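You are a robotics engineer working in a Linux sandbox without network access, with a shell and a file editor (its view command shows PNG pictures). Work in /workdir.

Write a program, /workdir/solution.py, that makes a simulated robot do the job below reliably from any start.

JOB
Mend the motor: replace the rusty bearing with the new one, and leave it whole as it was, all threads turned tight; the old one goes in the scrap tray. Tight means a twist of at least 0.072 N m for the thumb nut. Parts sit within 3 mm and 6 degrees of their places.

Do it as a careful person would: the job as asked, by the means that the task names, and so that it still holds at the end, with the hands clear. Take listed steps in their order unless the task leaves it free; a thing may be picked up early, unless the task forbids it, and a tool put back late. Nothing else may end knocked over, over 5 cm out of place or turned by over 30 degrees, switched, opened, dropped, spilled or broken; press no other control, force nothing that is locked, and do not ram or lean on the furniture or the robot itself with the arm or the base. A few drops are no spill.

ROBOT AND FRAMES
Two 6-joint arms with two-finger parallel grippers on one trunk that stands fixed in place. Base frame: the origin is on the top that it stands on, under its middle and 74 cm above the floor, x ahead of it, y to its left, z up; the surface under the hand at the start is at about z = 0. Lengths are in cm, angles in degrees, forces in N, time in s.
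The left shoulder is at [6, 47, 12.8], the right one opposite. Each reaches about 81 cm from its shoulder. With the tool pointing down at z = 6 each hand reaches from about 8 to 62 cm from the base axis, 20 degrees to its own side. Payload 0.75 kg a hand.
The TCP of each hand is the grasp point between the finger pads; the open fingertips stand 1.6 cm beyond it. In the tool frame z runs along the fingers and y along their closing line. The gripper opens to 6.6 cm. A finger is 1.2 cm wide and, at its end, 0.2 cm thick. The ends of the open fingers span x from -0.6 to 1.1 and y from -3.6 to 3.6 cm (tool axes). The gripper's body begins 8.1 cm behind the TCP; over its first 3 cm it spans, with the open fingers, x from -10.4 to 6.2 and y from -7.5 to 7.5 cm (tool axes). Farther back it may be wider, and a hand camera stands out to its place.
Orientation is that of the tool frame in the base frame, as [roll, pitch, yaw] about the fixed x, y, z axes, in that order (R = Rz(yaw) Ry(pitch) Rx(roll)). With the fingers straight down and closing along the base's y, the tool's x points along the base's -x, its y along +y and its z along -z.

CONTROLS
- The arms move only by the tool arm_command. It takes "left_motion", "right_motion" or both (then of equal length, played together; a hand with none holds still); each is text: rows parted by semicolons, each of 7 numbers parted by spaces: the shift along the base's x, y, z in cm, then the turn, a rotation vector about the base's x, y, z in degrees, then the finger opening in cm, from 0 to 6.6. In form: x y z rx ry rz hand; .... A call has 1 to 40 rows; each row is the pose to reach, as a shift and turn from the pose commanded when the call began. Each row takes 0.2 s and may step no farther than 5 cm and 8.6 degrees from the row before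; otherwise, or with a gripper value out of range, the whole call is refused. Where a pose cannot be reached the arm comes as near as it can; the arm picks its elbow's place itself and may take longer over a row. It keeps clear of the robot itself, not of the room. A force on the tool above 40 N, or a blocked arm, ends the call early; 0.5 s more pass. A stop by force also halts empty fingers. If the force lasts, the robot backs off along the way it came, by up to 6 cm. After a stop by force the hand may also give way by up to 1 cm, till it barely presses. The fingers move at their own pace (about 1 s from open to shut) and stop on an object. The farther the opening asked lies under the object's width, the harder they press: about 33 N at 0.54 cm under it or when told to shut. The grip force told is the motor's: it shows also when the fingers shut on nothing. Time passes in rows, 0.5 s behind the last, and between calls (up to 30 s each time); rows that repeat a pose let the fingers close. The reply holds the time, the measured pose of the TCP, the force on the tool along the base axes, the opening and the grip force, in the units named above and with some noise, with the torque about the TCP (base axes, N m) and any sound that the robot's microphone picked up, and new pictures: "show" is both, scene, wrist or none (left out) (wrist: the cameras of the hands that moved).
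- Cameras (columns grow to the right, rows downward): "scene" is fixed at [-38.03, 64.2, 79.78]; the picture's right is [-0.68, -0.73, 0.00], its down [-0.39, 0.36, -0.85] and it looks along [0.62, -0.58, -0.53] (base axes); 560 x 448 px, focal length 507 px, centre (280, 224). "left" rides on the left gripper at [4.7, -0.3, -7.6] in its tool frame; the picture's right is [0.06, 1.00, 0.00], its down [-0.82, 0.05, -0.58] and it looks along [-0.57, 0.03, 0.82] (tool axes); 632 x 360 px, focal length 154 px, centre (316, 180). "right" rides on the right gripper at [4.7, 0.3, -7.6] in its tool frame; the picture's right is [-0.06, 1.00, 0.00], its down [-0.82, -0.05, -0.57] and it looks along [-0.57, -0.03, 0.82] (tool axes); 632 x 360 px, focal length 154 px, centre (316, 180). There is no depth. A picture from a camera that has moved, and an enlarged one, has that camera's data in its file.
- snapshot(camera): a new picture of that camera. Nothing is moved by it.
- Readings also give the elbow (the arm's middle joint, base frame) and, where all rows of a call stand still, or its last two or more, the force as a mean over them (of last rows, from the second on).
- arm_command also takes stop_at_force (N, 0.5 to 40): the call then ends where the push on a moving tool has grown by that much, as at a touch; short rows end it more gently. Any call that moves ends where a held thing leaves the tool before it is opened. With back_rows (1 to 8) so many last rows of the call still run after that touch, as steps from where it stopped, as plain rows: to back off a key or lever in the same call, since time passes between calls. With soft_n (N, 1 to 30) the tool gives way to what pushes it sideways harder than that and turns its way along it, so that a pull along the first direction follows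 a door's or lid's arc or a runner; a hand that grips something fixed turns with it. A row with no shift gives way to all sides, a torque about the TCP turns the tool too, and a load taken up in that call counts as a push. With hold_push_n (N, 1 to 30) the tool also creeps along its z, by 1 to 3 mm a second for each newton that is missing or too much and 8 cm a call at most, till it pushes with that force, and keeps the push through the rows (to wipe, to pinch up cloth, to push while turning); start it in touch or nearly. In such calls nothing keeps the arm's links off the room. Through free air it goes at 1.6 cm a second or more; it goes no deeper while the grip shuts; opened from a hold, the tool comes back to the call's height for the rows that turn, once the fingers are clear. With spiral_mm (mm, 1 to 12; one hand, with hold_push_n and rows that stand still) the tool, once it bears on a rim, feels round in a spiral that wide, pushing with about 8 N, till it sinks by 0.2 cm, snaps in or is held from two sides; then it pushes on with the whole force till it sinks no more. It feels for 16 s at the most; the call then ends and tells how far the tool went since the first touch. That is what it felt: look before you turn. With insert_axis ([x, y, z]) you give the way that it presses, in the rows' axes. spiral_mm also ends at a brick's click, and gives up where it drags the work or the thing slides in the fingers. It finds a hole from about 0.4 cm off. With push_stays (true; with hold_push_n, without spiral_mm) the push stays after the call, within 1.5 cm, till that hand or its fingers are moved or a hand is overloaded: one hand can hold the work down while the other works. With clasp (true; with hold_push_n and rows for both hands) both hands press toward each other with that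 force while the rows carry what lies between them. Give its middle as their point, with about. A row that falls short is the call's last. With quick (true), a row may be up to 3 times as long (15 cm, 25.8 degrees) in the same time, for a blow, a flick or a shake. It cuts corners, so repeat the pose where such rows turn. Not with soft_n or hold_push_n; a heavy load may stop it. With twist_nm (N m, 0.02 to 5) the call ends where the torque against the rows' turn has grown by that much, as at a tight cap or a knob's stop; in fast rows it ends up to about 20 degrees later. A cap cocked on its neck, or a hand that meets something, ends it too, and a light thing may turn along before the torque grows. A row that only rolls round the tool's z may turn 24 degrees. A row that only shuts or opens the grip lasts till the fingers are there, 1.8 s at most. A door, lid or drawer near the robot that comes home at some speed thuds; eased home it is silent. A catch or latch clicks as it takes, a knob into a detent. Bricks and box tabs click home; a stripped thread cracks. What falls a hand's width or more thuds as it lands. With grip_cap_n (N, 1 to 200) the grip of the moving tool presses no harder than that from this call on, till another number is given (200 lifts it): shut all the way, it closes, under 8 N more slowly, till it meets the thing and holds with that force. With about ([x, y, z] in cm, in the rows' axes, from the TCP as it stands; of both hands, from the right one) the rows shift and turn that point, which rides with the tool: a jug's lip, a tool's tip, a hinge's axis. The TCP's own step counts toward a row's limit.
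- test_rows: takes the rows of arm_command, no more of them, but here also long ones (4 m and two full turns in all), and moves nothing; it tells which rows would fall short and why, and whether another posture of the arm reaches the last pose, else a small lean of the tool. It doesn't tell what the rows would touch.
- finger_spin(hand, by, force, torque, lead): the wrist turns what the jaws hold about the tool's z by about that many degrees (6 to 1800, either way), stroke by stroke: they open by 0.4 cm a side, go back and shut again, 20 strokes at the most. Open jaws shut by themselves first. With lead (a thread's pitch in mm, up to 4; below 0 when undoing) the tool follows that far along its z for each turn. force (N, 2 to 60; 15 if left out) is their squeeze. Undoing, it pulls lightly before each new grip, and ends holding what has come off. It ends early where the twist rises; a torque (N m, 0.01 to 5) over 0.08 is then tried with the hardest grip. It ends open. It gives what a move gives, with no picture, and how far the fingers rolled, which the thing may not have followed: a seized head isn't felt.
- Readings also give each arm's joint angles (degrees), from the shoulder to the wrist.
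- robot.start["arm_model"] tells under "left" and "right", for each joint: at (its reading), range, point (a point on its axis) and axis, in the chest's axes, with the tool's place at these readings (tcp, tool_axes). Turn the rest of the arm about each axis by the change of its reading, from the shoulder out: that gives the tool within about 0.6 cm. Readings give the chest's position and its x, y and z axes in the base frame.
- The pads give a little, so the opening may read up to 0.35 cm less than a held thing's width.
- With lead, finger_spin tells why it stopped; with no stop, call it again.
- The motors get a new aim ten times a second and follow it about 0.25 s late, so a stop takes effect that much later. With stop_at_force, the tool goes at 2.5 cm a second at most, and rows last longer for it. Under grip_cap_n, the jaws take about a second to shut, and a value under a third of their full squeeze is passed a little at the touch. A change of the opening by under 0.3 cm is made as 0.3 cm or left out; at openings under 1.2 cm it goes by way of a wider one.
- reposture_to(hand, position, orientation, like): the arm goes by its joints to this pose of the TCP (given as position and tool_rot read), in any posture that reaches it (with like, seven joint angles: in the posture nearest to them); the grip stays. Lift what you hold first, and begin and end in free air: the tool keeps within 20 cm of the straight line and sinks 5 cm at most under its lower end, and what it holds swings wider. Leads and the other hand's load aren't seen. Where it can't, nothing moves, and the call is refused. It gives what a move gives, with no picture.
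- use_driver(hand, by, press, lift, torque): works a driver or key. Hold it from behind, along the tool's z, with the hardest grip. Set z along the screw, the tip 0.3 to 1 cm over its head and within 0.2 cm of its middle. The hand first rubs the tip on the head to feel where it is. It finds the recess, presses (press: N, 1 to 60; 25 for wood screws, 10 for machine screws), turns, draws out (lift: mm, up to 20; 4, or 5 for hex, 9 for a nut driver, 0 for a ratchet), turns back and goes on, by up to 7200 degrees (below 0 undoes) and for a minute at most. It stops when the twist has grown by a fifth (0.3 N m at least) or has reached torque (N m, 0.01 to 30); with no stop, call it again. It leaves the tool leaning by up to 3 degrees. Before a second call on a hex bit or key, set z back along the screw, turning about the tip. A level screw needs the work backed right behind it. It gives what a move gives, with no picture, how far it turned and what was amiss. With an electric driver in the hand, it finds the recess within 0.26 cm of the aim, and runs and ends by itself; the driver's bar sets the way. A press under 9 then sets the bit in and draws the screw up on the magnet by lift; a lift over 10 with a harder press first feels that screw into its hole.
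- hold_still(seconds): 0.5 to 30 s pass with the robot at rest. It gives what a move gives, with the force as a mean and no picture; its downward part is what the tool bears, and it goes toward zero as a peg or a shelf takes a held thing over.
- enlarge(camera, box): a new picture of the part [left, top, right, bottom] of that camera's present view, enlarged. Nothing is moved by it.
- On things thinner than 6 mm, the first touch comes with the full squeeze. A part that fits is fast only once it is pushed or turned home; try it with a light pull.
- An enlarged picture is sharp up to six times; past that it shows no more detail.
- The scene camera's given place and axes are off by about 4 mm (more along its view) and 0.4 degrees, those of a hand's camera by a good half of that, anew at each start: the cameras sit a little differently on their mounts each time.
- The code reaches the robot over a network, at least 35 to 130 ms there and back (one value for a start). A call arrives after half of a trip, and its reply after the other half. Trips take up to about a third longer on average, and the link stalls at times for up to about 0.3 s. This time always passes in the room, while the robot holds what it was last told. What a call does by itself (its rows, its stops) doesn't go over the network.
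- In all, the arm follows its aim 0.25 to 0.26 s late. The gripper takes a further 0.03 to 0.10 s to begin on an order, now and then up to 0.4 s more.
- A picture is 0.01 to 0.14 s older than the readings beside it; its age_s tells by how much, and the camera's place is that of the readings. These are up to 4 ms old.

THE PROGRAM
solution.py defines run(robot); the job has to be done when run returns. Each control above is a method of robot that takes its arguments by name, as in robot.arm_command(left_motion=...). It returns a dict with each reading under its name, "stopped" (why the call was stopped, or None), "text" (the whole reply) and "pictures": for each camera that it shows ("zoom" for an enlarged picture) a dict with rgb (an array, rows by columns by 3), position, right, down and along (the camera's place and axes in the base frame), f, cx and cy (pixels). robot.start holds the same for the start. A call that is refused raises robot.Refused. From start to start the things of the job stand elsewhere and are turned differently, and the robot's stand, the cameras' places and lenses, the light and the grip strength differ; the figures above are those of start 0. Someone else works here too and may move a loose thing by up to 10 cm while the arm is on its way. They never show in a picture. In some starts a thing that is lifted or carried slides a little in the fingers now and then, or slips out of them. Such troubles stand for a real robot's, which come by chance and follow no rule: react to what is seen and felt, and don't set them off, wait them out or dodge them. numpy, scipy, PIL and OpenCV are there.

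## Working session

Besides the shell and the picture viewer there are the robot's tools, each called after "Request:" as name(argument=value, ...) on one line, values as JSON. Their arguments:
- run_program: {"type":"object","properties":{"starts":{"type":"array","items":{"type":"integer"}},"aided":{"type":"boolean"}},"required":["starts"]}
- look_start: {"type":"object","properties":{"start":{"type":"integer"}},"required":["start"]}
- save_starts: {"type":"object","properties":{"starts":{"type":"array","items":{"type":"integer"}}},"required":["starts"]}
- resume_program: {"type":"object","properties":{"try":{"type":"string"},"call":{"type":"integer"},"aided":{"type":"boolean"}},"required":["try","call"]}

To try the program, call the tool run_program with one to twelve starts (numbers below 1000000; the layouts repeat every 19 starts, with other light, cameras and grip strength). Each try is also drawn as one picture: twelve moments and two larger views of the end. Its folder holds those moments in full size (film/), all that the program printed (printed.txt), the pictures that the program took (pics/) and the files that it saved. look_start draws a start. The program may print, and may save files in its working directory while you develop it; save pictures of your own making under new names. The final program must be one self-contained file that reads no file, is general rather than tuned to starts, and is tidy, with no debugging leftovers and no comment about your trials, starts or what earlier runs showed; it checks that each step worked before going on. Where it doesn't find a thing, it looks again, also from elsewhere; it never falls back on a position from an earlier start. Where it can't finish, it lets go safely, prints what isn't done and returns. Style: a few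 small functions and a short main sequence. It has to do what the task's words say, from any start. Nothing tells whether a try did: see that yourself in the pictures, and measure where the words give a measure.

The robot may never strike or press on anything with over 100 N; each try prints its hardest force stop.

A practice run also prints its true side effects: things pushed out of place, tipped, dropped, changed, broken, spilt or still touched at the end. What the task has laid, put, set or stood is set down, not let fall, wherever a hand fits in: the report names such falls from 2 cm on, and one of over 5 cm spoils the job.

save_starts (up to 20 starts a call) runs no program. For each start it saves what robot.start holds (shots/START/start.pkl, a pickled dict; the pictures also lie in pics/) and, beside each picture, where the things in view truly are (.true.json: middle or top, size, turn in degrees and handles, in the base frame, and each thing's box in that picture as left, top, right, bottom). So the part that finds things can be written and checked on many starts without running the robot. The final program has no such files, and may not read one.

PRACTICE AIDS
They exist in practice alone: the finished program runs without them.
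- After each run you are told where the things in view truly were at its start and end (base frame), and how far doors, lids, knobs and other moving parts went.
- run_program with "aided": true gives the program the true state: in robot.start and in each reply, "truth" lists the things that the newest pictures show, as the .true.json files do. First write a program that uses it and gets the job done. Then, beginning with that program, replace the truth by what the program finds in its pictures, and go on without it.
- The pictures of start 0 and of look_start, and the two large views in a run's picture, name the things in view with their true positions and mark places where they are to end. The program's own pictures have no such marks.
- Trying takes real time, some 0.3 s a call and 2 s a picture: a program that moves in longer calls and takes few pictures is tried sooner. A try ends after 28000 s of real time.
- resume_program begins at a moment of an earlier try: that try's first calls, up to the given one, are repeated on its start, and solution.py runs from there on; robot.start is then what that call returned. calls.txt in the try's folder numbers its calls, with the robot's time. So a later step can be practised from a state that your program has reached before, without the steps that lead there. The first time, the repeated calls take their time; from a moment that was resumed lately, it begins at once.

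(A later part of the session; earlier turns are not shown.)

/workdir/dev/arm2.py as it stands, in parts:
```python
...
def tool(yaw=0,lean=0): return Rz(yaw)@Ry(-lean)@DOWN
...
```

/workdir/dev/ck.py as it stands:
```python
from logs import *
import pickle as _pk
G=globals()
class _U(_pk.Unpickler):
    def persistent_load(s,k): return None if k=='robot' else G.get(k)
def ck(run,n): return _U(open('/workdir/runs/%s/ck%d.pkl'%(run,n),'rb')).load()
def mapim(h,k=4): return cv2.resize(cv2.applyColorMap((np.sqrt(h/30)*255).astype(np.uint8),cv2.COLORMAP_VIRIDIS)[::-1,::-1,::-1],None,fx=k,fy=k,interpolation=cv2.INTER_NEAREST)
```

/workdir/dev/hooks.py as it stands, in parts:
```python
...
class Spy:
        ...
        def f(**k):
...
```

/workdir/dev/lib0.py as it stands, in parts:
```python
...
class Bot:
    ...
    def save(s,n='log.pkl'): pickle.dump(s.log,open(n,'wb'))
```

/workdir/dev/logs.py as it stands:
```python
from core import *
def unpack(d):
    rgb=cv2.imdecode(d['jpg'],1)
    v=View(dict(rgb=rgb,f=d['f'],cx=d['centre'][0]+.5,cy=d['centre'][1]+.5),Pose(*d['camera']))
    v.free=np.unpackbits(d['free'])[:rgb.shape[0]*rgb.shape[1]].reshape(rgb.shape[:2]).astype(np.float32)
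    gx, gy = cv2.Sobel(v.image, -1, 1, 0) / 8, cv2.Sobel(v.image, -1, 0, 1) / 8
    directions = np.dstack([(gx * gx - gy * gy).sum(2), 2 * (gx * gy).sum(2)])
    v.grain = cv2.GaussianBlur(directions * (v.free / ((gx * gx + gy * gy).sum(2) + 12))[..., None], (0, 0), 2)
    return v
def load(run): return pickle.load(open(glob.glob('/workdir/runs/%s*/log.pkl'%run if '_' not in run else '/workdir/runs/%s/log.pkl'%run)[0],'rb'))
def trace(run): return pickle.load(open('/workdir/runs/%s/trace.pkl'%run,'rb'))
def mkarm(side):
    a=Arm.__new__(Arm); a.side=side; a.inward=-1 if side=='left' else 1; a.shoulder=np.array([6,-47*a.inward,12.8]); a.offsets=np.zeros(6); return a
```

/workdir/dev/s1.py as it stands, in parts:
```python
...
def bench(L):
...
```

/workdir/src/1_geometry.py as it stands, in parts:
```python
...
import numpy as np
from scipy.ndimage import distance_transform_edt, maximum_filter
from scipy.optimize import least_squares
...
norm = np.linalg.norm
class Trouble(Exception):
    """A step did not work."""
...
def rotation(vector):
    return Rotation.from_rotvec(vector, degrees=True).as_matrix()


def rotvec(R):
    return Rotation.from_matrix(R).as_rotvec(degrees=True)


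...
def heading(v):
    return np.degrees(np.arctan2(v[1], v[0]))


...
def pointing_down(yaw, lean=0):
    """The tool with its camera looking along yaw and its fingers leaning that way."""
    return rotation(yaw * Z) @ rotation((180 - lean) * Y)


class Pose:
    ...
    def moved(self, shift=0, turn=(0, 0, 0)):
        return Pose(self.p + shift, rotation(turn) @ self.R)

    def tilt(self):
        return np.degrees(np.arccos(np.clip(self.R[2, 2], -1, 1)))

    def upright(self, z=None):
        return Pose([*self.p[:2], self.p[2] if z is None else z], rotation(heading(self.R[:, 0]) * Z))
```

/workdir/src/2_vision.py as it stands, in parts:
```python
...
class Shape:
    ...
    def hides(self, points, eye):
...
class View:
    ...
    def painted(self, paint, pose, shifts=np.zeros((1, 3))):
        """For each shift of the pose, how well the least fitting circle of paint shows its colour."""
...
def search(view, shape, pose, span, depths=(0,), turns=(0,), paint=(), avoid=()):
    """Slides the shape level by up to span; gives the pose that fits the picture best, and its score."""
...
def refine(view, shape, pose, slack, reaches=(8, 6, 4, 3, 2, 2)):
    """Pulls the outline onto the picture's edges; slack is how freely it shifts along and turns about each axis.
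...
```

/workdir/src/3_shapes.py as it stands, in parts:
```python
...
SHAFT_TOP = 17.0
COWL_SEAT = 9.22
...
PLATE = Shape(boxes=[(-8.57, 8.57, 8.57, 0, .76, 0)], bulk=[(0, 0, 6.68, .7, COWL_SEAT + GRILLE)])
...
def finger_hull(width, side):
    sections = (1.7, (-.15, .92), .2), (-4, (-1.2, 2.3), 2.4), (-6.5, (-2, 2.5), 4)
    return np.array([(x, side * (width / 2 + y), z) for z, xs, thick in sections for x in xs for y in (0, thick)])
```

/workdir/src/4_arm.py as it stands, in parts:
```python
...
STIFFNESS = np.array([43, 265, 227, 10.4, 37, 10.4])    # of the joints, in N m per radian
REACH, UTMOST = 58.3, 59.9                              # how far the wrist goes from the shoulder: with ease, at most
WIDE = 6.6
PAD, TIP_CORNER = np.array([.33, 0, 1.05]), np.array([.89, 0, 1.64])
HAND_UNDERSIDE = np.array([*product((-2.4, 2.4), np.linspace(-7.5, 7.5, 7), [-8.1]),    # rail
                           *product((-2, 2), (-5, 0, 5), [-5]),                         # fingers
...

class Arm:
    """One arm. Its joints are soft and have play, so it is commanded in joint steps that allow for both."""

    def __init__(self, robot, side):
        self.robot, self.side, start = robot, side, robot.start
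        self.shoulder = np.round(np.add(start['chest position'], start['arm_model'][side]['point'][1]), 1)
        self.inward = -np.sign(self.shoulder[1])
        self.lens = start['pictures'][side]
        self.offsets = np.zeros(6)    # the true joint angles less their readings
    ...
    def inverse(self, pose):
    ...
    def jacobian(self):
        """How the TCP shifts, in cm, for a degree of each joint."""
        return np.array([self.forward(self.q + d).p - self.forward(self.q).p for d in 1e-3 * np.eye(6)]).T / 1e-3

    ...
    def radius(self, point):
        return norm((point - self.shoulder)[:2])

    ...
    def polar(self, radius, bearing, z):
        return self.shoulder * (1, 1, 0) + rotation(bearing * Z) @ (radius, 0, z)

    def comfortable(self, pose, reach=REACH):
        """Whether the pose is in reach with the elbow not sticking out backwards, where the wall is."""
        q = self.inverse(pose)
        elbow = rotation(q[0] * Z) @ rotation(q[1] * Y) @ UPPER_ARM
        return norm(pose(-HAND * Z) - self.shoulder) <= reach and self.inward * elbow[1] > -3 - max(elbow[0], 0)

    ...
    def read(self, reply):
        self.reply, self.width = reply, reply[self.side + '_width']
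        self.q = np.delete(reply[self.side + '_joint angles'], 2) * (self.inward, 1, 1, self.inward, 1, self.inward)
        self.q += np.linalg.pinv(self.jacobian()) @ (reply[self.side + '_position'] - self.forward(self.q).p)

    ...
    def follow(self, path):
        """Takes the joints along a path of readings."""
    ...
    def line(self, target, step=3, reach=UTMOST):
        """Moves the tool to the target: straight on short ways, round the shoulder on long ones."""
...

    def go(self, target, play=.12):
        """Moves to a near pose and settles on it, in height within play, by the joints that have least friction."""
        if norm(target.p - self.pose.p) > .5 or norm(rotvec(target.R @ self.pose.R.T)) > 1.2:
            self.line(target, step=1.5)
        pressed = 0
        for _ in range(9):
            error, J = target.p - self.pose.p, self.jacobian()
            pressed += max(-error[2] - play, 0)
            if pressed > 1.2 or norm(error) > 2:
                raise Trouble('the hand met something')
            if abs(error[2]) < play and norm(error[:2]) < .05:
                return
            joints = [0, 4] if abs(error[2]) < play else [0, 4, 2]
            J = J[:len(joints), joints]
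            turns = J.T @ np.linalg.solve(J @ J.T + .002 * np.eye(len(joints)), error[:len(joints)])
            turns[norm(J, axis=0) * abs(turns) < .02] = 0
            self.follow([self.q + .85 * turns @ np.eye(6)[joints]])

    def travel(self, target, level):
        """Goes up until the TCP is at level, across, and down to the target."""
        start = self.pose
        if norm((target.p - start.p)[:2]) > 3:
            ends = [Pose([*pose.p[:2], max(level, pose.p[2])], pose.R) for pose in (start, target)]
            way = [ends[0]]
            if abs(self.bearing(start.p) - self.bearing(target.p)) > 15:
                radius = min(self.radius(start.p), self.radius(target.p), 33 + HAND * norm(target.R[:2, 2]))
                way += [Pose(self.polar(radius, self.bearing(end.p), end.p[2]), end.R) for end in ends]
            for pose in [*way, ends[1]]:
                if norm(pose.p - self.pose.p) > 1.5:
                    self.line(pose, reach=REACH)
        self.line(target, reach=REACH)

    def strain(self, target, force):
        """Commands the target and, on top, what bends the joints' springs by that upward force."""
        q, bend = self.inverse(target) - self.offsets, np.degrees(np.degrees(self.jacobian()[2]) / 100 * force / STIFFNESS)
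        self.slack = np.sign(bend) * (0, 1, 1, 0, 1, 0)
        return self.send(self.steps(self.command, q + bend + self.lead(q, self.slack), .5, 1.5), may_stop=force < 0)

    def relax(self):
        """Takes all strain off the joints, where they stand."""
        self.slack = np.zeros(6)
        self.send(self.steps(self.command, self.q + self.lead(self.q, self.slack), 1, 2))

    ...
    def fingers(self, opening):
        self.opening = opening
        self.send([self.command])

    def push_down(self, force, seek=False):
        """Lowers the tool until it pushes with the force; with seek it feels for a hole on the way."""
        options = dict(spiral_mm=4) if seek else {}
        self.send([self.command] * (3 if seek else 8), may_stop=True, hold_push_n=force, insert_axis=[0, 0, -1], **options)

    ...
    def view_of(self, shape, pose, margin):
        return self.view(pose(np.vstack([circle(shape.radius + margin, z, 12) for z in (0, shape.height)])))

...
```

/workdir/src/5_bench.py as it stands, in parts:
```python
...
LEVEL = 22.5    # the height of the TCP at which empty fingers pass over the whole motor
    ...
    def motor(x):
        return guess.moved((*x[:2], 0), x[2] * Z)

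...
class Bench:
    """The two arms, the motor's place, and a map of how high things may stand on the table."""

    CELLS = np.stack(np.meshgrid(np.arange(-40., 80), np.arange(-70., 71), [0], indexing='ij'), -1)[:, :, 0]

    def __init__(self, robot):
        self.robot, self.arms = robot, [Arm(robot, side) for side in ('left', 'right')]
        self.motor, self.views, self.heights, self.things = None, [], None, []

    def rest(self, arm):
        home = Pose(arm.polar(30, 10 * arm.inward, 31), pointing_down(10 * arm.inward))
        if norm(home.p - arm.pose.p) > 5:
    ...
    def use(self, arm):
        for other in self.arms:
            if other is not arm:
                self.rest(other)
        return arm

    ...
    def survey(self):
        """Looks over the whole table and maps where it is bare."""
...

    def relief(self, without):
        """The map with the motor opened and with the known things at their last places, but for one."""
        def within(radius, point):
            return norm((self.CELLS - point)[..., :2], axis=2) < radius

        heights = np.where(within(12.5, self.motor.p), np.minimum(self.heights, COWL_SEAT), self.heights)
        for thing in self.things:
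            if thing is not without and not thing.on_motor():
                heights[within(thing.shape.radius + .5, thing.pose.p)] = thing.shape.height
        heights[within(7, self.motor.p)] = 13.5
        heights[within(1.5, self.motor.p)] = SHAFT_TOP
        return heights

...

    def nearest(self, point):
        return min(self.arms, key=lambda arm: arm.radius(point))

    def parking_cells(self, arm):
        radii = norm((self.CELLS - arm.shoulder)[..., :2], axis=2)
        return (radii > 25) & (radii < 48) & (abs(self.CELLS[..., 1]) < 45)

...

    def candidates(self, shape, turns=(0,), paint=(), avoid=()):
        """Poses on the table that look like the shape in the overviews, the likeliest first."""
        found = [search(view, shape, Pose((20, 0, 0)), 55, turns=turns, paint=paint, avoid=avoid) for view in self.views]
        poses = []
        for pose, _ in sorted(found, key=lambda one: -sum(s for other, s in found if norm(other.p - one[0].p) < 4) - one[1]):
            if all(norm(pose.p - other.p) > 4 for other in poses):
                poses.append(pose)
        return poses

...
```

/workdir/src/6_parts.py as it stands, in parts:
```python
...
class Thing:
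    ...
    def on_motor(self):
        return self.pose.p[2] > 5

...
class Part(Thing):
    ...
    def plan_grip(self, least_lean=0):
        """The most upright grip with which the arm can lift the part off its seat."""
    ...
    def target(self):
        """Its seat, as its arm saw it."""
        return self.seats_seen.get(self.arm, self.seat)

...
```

```bash
cd /workdir && cp -r src /tmp/src_old && python3 - <<'E'
def sub(p,a,b,new):
    s=open(p).read(); i=s.index(a); j=s.index(b,i) if b else len(s); open(p,'w').write(s[:i]+new+s[j:])
def rep(p,a,b):
    s=open(p).read(); assert s.count(a)==1,(p,a,s.count(a)); open(p,'w').write(s.replace(a,b))
rep('src/1_geometry.py','import distance_transform_edt, maximum_filter','import distance_transform_edt, map_coordinates')
p='src/4_arm.py'
sub(p,'HAND_UNDERSIDE = ','class Arm:','''HAND_BODY = np.array([*product((-2.4, 2.4), np.linspace(-7.5, 7.5, 7), [-8.1]),    # rail
                      *product((4, 6.2), (-1, 1), [-7.3]),                         # camera
                      *product((-5, -7.7, -10.4), (-2.2, 2.2), [-10]),             # housing
                      *product((-3.3, 3.3), (-3.3, 3.3), (-15, -20))])             # wrist


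''')
rep(p,'REACH, UTMOST = 58.3, 59.9 ','REACH, UTMOST = 57.5, 59.3 ')
sub(p,'    def go(self','    def travel(','''    def go(self, target, within=.06):
        """Moves to a near pose and settles on it by the joints that have least friction."""
        if norm(target.p - self.pose.p) > .6 or norm(rotvec(target.R @ self.pose.R.T)) > 1.5:
            self.line(target, step=1.5)
        pressed = 0
        for _ in range(9):
            error = target.p - self.pose.p
            pressed += max(-error[2] - .2, 0)
            if pressed > 1.5 or norm(error) > 2:
                raise Trouble('the hand met something')
            joints = [0, 4] if abs(error[2]) < within + .08 else [0, 4, 2]
            if len(joints) == 2 and norm(error[:2]) < within:
                return
            J = self.jacobian()[:len(joints), joints]
            turns = J.T @ np.linalg.solve(J @ J.T + .002 * np.eye(len(joints)), error[:len(joints)])
            turns[norm(J, axis=0) * abs(turns) < within / 2] = 0
            self.follow([self.q + .85 * turns @ np.eye(6)[joints]])

''')
p='src/5_bench.py'
rep(p,"    CELLS = np.stack(np.meshgrid(np.arange(-40., 80), np.arange(-70., 71), [0], indexing='ij'), -1)[:, :, 0]",
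      "    CELL = .5\n    CELLS = np.stack(np.meshgrid(np.arange(-30, 75, CELL), np.arange(-65, 65, CELL), [0], indexing='ij'), -1)[:, :, 0]")
sub(p,'    def relief(','    def nearest(','''    def distances(self, point):
        return norm((self.CELLS - point)[..., :2], axis=2)

    def footprint(self, shape, pose):
        cells, local = self.distances(pose.p) < shape.radius + 2, pose.inverse()
        cells[cells] = shape.hides(local(self.CELLS[cells] - 2 * Z), local(pose.p + 1000 * Z))
        return cells

    def relief(self, *without):
        """The map with the motor opened and the known things drawn in at their last places, but for some."""
        around = self.distances(self.motor.p)
        heights = np.where(around < 12.5, np.minimum(self.heights, COWL_SEAT), self.heights)
        for thing in without:
            if not thing.on_motor():
                heights[(self.distances(thing.pose.p) < thing.shape.radius + 2.5) & (heights < 10) & (around > 10)] = 0
        others = [(thing.shape, thing.pose) for thing in self.things if thing not in without and not thing.on_motor()]
        for shape, pose in [(PLATE, self.motor), *others]:
            heights = np.maximum(heights, shape.height * self.footprint(shape, pose))
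        return np.select([around < 1.5, around < 6.4], [SHAFT_TOP, 13.5], heights)

    def feeler(self, heights, opening):
        """A function that tells how far the points of a hand in some pose stay from all that stands on the map."""
        field = distance_transform_edt(np.arange(.5, 32) > heights[..., None], sampling=(self.CELL, self.CELL, 1))
        hand = np.vstack([HAND_BODY, finger_hull(opening, -1), finger_hull(opening, 1)])
        corner, size = self.CELLS[0, 0] + Z / 2, (self.CELL, self.CELL, 1)
        return lambda tool: map_coordinates(field, ((tool(hand) - corner) / size).T, order=1, mode='nearest')

''')
sub(p,'    def parking_cells(','    def candidates(','''    def parking_cells(self, arm, leeway=0):
        """Where the arm can set things down and, with no leeway, still get them if they are moved."""
        radii = self.distances(arm.shoulder)
        return (radii > 25 - leeway) & (radii < 47 + leeway) & (self.CELLS[..., 1] > -44)

    def roomiest(self):
        """Of the arms that reach the motor about equally well, the one with more room to park its parts."""
        least = min(arm.radius(self.motor.p) for arm in self.arms)
        room = self.CELL * distance_transform_edt(self.heights == 0) > 8
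        return max((arm for arm in self.arms if arm.radius(self.motor.p) < least + 4),
                   key=lambda arm: (room & self.parking_cells(arm)).sum())

''')
E
cat > /tmp/a.py <<'E'
import sys; sys.path.insert(0,'/workdir/dev')
from ck import *
from PIL import Image
ims=[]
for run,n in (('033_start0',671),('033_start6',946),('033_start7',None)):
    if n is None: n=max(int(f.split('ck')[-1][:-4]) for f in glob.glob('/workdir/runs/%s/ck*.pkl'%run))
    b,S,done,n=ck(run,n); V=[unpack(e['view']) for e in load(run) if e['tag']=='survey'][:7]
    b.overview=lambda *a,it=iter(V):next(it); b.scene_view=lambda:V[6]; t=time.time(); b.survey(); print(time.time()-t)
    h=b.relief(S['new']); print(time.time()-t); f=b.feeler(h,4.5); print(time.time()-t)
    im=mapim(h,2).copy(); 
    for arm in b.arms:
        m=cv2.resize(b.parking_cells(arm)[::-1,::-1].astype(np.uint8),None,fx=2,fy=2,interpolation=0); cv2.drawContours(im,cv2.findContours(m,1,1)[0],-1,(255,255,255),1)
    ims.append(im)
    if run=='033_start6':
        p=S['new']
        for lean in (0,10,20,30):
            g=p.plan_grip(lean); out=[]
            for turn in range(-180,180,15):
                T=p.pose.upright().moved(turn=turn*Z)@g; d=f(T)
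                out.append('%d:%.1f/%.1f%s'%(heading(-T.R[:,0]),d.min(),(np.maximum(2-d,0)**2).sum(),'' if p.arm.comfortable(T) else '!'))
            print(lean,*out)
Image.fromarray(np.hstack(ims)).save('/tmp/m.png')
E
python3 /tmp/a.py
```

```text
0.216202974319458
0.23886537551879883
0.4922449588775635
0.2109696865081787
0.23972535133361816
0.4374690055847168
0 -121:0.0/26.4 -106:0.0/19.9 -91:0.0/15.9 -76:0.0/12.8 -61:0.0/9.4 -46:0.0/9.5 -31:0.0/9.7 -16:0.0/11.4 -1:0.0/23.1 13:0.0/28.7 28:0.0/29.6 43:0.0/29.1 58:0.0/18.2 73:0.4/10.1 88:0.5/5.9 103:0.1/8.6 118:0.1/7.6 133:0.3/9.2 148:0.3/6.7 163:0.3/8.7 178:0.4/9.9 -166:0.0/16.5 -151:0.0/22.7 -136:0.0/25.2
10 -121:0.0/26.4 -106:0.0/19.9 -91:0.0/15.9 -76:0.0/12.8 -61:0.0/9.4 -46:0.0/9.5 -31:0.0/9.7 -16:0.0/11.4 -1:0.0/23.1 13:0.0/28.7 28:0.0/29.6 43:0.0/29.1 58:0.0/18.2 73:0.4/10.1 88:0.5/5.9 103:0.1/8.6 118:0.1/7.6 133:0.3/9.2 148:0.3/6.7 163:0.3/8.7 178:0.4/9.9 -166:0.0/16.5 -151:0.0/22.7 -136:0.0/25.2
20 -121:0.0/37.4! -106:0.0/25.8! -91:0.0/22.3! -76:0.0/21.0 -61:0.0/21.2 -46:0.0/15.7 -31:0.0/14.8 -16:0.0/23.9 -1:0.0/24.7 13:0.0/26.2 28:0.0/30.0 43:0.0/27.8 58:0.0/14.7 73:0.3/8.1 88:0.9/3.8 103:0.1/6.3 118:0.0/6.7 133:0.0/13.1 148:0.0/15.3 163:0.0/16.3 178:0.0/27.9! -166:0.0/31.2! -151:0.0/32.7! -136:0.0/33.8!
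30 -121:0.0/43.7! -106:0.0/35.1! -91:0.0/30.4! -76:0.0/38.4! -61:0.0/43.1 -46:0.0/38.6 -31:0.0/41.3 -16:0.0/42.7 -1:0.0/34.8 13:0.0/32.7 28:0.0/32.8 43:0.0/23.2 58:0.2/12.7 73:0.4/6.6 88:0.9/4.3 103:0.0/6.7 118:0.0/10.1 133:0.0/18.9 148:0.0/25.0 163:0.0/37.8! 178:0.0/35.9! -166:0.0/42.1! -151:0.0/48.9! -136:0.0/40.7!
0.21806025505065918
0.24390387535095215
0.4439363479614258
```

View /tmp/m.png

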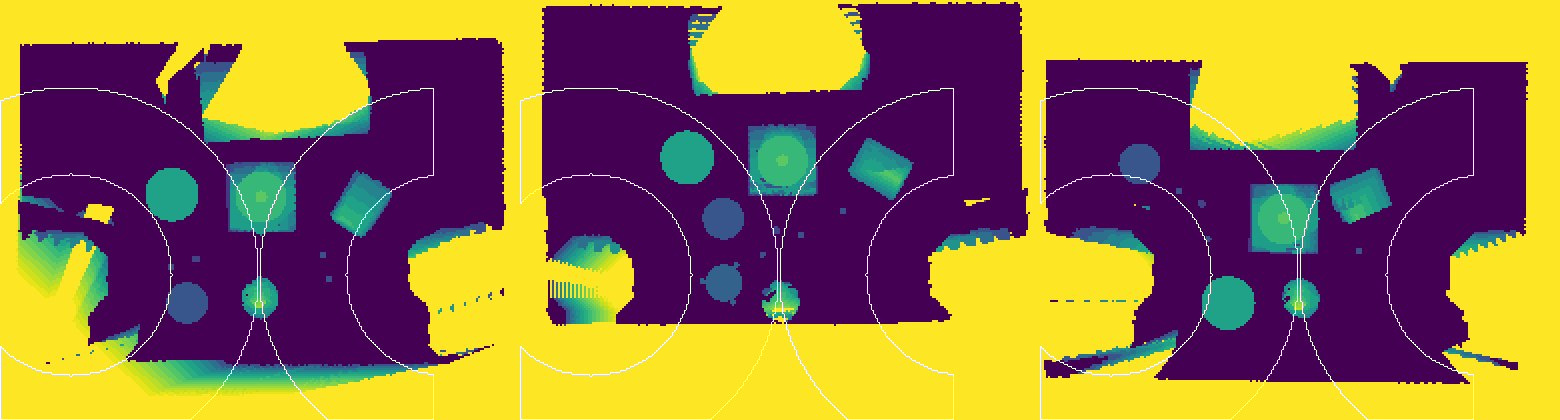

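```bash
cd /workdir && cat > src/6_parts.py <<'E'
# ---------------------------------------------------------------- finding and holding things

class Thing:
    """Something on the bench, and the pose in which it was seen last."""

    def __init__(self, name, shape, pose):
        self.name, self.shape, self.pose = name, shape, pose

    def on_motor(self):
        return self.pose.p[2] > 5

    def turns(self, step, most=180):
        """The turns about its axis that make it look different."""
        count = min(self.shape.symmetry // 2, most) // step
        return step * np.arange(-count, count + 1)

    def toppled(self):
        """The poses in which it may lie if it has fallen over."""
        return []


class Part(Thing):
    """A part of the motor.

    width: where the fingers take it; tips: how high above its foot they then end; gates: heights of its foot at which
    it is centred on its way down; pressing: for a push fit, the opening with which the fingertips press it home.
    """
    pad, reach = PAD, REACH

    def __init__(self, name, shape, seat, arm, width, tips, gates, pressing=None):
        super().__init__(name, shape, seat)
        self.seat, self.arm, self.width, self.tips, self.gates, self.pressing = seat, arm, width, tips, gates, pressing
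        self.opening, self.seats_seen = width + 1.3, {}
        self.grip = self.plan_grip()    # the tool's pose in the part's frame

    def plan_grip(self, least_lean=0):
        """The most upright grip with which the arm can lift the part off its seat."""
        for lean in range(least_lean, 40):
            R = pointing_down(self.arm.bearing(self.seat.p), lean)
            tool = Pose(self.seat.p - (*(R @ self.pad)[:2], (R @ TIP_CORNER)[2] - self.tips), R)
            if self.arm.comfortable(tool.moved(self.lift() * Z), self.reach):
                return self.seat.inverse() @ tool
        raise Trouble(f'the {self.name} is out of reach')

    def lift(self):
        return self.gates[0] + .7 - self.seat.p[2]

    def target(self):
        """Its seat, as its arm saw it."""
        return self.seats_seen.get(self.arm, self.seat)

    def level(self):
        """The height of the TCP at which it passes over the motor."""
        return max(LEVEL, SHAFT_TOP + 2 + self.grip.p[2])

    def lying(self):
        return self.pose.tilt() > 45

    def tool(self, rise=0):
        """The pose of the tool that grips it where it is."""
        return ((self.pose if self.lying() else self.pose.upright()) @ self.grip).moved(rise * Z)

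    def hover(self):
        return self.tool(self.shape.height - self.tips + 2)


class Nut(Part):
    """It is held on the axis of the last joint, with the fingers as upright as the arm can have them."""
    pad, reach = PAD * Z, UTMOST
    HEAD = Pose(1.2 * Z)

    def lift(self):
        return .5

    def toppled(self):
        middle = self.pose(self.HEAD.p) + (.825 - 1.2) * Z * (not self.lying())
        return [Pose(middle, rotation(turn * Z) @ rotation(90 * Y)) @ self.HEAD.inverse() for turn in range(0, 360, 15)]


def fit(view, shape, pose, span, turns=(0,), depths=(0,)):
    """The pose near the given one that fits the picture best, and how well: 0 to 1."""
    pose, _ = search(view, shape, pose, span, depths, turns)
    spin = 2 if shape.symmetry else 5 if pose.tilt() > 45 else .01
    pose, share = refine(view, shape, pose, (.5, .5, .5, 1.5, 1.5, spin))
    return pose, share * (view.painted(shape.paint, pose)[0] > .4)


def look(arm, thing, span, turns=(0,), others=()):
    """Looks for the thing within span of its last pose, or of the others; tells whether it was seen."""
    view = arm.view_of(thing.shape, thing.pose, span + .3)
    fits = [fit(view, thing.shape, thing.pose, span, turns, depths=(0, -.3, .3, -.7, .7))]
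    if fits[0][1] < .7:
        fits += [fit(view, thing.shape, pose, span, turns) for pose in others]
    pose, share = max(fits, key=lambda each: each[1])
    if share > .6:
        thing.pose = pose
    return share > .6


def guesses(bench, arm, thing):
    """Where the thing may be: at its last place, near that, or anywhere on the table."""
    last = thing.pose
    taken = [other.pose.p for other in bench.things if other is not thing and other.shape is thing.shape]
    yield last
    bearing, radius = arm.bearing(last.p), np.clip(arm.radius(last.p) - 6, 22, 44)
    arm.travel(Pose(arm.polar(radius, bearing, LEVEL), pointing_down(bearing)), LEVEL)
    view = arm.view()
    for _ in range(2):
        pose, _ = search(view, thing.shape, last.upright(0), 15, turns=thing.turns(8), avoid=taken)
        taken.append(pose.p)
        yield pose
    bench.survey()
    yield from bench.candidates(thing.shape, thing.turns(8), avoid=taken)[:3]


def best_grip(bench, part, options, *without):
    """Of the options (pose of the part, grip, drawback), the pose and grip that are in reach and leave most room."""
    arm, feel, best = part.arm, bench.feeler(bench.relief(part, *without), part.opening), None
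    for pose, grip, drawback in options:
        tool = pose @ grip
        roll = abs(arm.inverse(tool)[5])
        cost = 20 * np.sum(np.maximum(2 - feel(tool), 0) ** 2) + drawback + max(roll, 45) / 5
        if roll < 165 and arm.comfortable(tool) and feel(tool.moved(3 * Z)).min() > .5 and (not best or cost < best[0]):
            best = cost, pose, grip
    return best and best[1:]


def turned(part, pose, grips):
    """Options for best_grip: the turns of the pose that leave the part's look the same, with each grip."""
    turns = [turn for turn in range(-180, 180, 15) if turn % (part.shape.symmetry or 1) == 0]
    return [(pose.moved(turn=turn * Z), grip, abs(turn) / 10 + 10 * k) for k, grip in enumerate(grips) for turn in turns]


def choose_grip(bench, part):
    """Plans the grip for the part as it lies; tells whether there is one."""
    if part.lying():
        yaw, head = heading(part.pose.R[:, 2]), part.pose(Nut.HEAD.p)
        pose = Pose(head, rotation(yaw * Z) @ rotation(90 * Y)) @ Nut.HEAD.inverse()
        tools = [Pose(head - R @ (.38, 0, 1.3), R) for R in (pointing_down(yaw, lean) for lean in (-35, -30, -25))]
        choice = best_grip(bench, part, [(pose, pose.inverse() @ tool, k) for k, tool in enumerate(tools)])
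    elif part.on_motor():
        choice = part.pose, part.plan_grip()
    else:
        choice = best_grip(bench, part, turned(part, part.pose.upright(), [part.plan_grip(k) for k in (0, 10, 20, 30)]))
    part.pose, part.grip = choice or (part.pose, part.grip)
    return bool(choice)


def find(bench, part):
    """Brings the open fingers over the part and sees exactly where it is."""
    arm = bench.use(part.arm)
    for part.pose in guesses(bench, arm, part):
        for _ in range(3):
            if not choose_grip(bench, part):
                break
            planned, arm.opening = part.pose, part.opening
            arm.travel(part.hover(), LEVEL)
            if not look(arm, part, 2, part.turns(4), part.toppled()):
                break
            if norm(part.pose.p - planned.p) < 1.2 and part.pose.R[:, 2] @ planned.R[:, 2] > .98:
                return
    raise Trouble(f'the {part.name} was not found')


def close_in(part):
    """Lowers the open fingers round the part, for a close look."""
    part.arm.line(part.tool(.35), step=1.5)
    if not look(part.arm, part, .5):
        raise Trouble(f'the {part.name} is not between the fingers')


def grasp(part, tool):
    arm = part.arm
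    arm.go(tool, within=.08)
    arm.fingers(0)
    if not -.36 < arm.width - part.width < .06:
        raise Trouble(f'the fingers did not get the {part.name}')
    arm.load = part


def see_in_hand(part):
    """Updates the grip from a look at the held part, which may have slid or swung between the fingers."""
    arm = part.arm
    part.pose = arm.pose @ part.grip.inverse()
    swung = [arm.pose @ Pose(PAD, rotation(angle * Y)) @ Pose(-PAD) @ part.grip.inverse() for angle in (-20, -12, -6, 6, 12, 20)]
    if arm.width < part.width - .5 or not any(look(arm, part, span, part.turns(3, 6), swung) for span in (.4, 1.2)):
        raise Trouble(f'the {part.name} is not in the hand')
    part.grip = part.pose.inverse() @ arm.pose


def pull_off(part):
    """Draws a push fit off its seat."""
    arm, start = part.arm, part.arm.pose
    for rise in np.arange(.5, 6, .5):
        arm.strain(start.moved(rise * Z), 8)
        if arm.pose.p[2] > start.p[2] + 2:
            return
    raise Trouble(f'the {part.name} does not come off')


def pick_up(bench, part):
    """Picks the part up, from the motor or from the table."""
    arm = part.arm
    find(bench, part)
    close_in(part)
    if part.on_motor():
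        part.seats_seen.setdefault(arm, part.pose)
    grasp(part, part.tool())
    start = arm.pose
    if part.on_motor() and part.pressing:
        pull_off(part)
    arm.line(start.moved(max(part.gates[0] + .7 - part.pose.p[2] if part.on_motor() else 0, 1.5) * Z), step=1)


def take(bench, part):
    """Ends with the part in the hand, held from above; a nut that lay on its side is stood up first."""
    for _ in range(3):
        if part.arm.load is not part:
            pick_up(bench, part)
        see_in_hand(part)
        if part.grip.R[2, 2] < -.7:
            return
        stand_up(bench, part)
    raise Trouble(f'the {part.name} does not stand')


def let_go(part):
    """Opens the fingers from a part that has come to rest; tells whether it is still seen there."""
    arm = part.arm
    arm.relax()
    part.pose = arm.pose @ part.grip.inverse()
    arm.fingers(part.opening)
    arm.load = None
    return look(arm, part, .6)


def back_off(arm, rise=5):
    arm.line(arm.pose.moved(rise * Z))


def set_down(part, place):
    """Carries the held part to a place on the table or in the tray and lets go of it there."""
    arm = part.arm
    arm.travel((place @ part.grip).moved(4 * Z), part.level())
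    see_in_hand(part)
    arm.go((place @ part.grip).moved(.8 * Z), within=.25)
    arm.push_down(3)
    if abs((arm.pose @ part.grip.inverse()).p[2] - place.p[2]) > .9:
        raise Trouble(f'the {part.name} did not come down on its place')
    let_go(part)
    back_off(arm)


def parking_place(bench, part, tilt=0):
    """A bare place for the held part, near the motor and with room for the hand."""
    arm, heights = part.arm, bench.relief(part)
    feel, room = bench.feeler(heights, part.opening), bench.CELL * distance_transform_edt(heights == 0) - part.shape.radius
    merit = 10 * np.minimum(room, 3.5 + part.shape.height / 2) - bench.distances(bench.motor.p)
    held = rotation(-tilt * Y) @ rotation(-heading(part.grip.R[:, 1]) * Z + 90 * Z)
    for leeway, gap, turn in [(0, 2, 0), *product([5], (2, 1), (0, 40, -40, 80, -80))]:
        usable = (room > gap) & bench.parking_cells(arm, leeway)
        for place in bench.CELLS[usable][np.argsort(-merit[usable])][::3]:
            pose = Pose(place, rotation((arm.bearing(place) + turn) * Z) @ held)
            if feel(pose @ part.grip).min() > gap + 1 and arm.comfortable(pose @ part.grip):
                return pose
    raise Trouble(f'there is no room for the {part.name}')


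def stand_up(bench, nut):
    """Stands a nut that is held from the side on the table, leaning so little that it rights itself."""
    lean = np.degrees(np.arccos(-nut.grip.R[2, 2]))
    set_down(nut, parking_place(bench, nut, tilt=46 - lean))
    nut.pose = nut.pose.upright(0)


E
python3 - <<'E'
import sys; sys.path.insert(0,'/workdir/dev')
from ck import *
b,S,done,n=ck('033_start0',934)
nut=S['nuts'][2]
nut.__class__=Nut
for yaw in (0,100):
    R=pointing_down(yaw,-35); head=np.array([0,0,.825]); pose=Pose(head,rotation(yaw*Z)@rotation(90*Y))@Nut.HEAD.inverse(); g=pose.inverse()@Pose(head-R@(.38,0,1.3),R)
    lean=np.degrees(np.arccos(-g.R[2,2])); tilt=46-lean
    for sg in (1,-1):
        held=rotation(sg*tilt*Y)@rotation(-heading(g.R[:,1])*Z+90*Z); T=Pose((0,0,0),held)@g
        print(lean,sg,T.R[:,2],T.R[:,0],T.p,'want',pointing_down(0,46)[:,2],pointing_down(0,46)[:,0], T(HAND_BODY)[:,2].min(), (pose@g)(HAND_BODY)[:,2].min(),(pose@g)(finger_hull(2,1))[:,2].min())
E
```

```text
54.99999999999998 1 [ 0.9   0.   -0.44] [-0.44  0.   -0.9 ] [-1.19  0.    2.1 ] want [ 0.72  0.   -0.69] [-0.69  0.   -0.72] -0.2757634783609175 3.8982641166013337 0.1933436710183487
54.99999999999998 -1 [ 0.72  0.   -0.69] [-0.69  0.   -0.72] [-0.48  0.    2.36] want [ 0.72  0.   -0.69] [-0.69  0.   -0.72] 2.9727303566905903 3.8982641166013337 0.1933436710183487
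54.99999999999998 1 [ 0.9  -0.   -0.44] [-0.44 -0.   -0.9 ] [-1.19  0.    2.1 ] want [ 0.72  0.   -0.69] [-0.69  0.   -0.72] -0.27576347836091575 3.8982641166013337 0.1933436710183487
54.99999999999998 -1 [ 0.72 -0.   -0.69] [-0.69 -0.   -0.72] [-0.48  0.    2.36] want [ 0.72  0.   -0.69] [-0.69  0.   -0.72] 2.972730356690592 3.8982641166013337 0.1933436710183487
```

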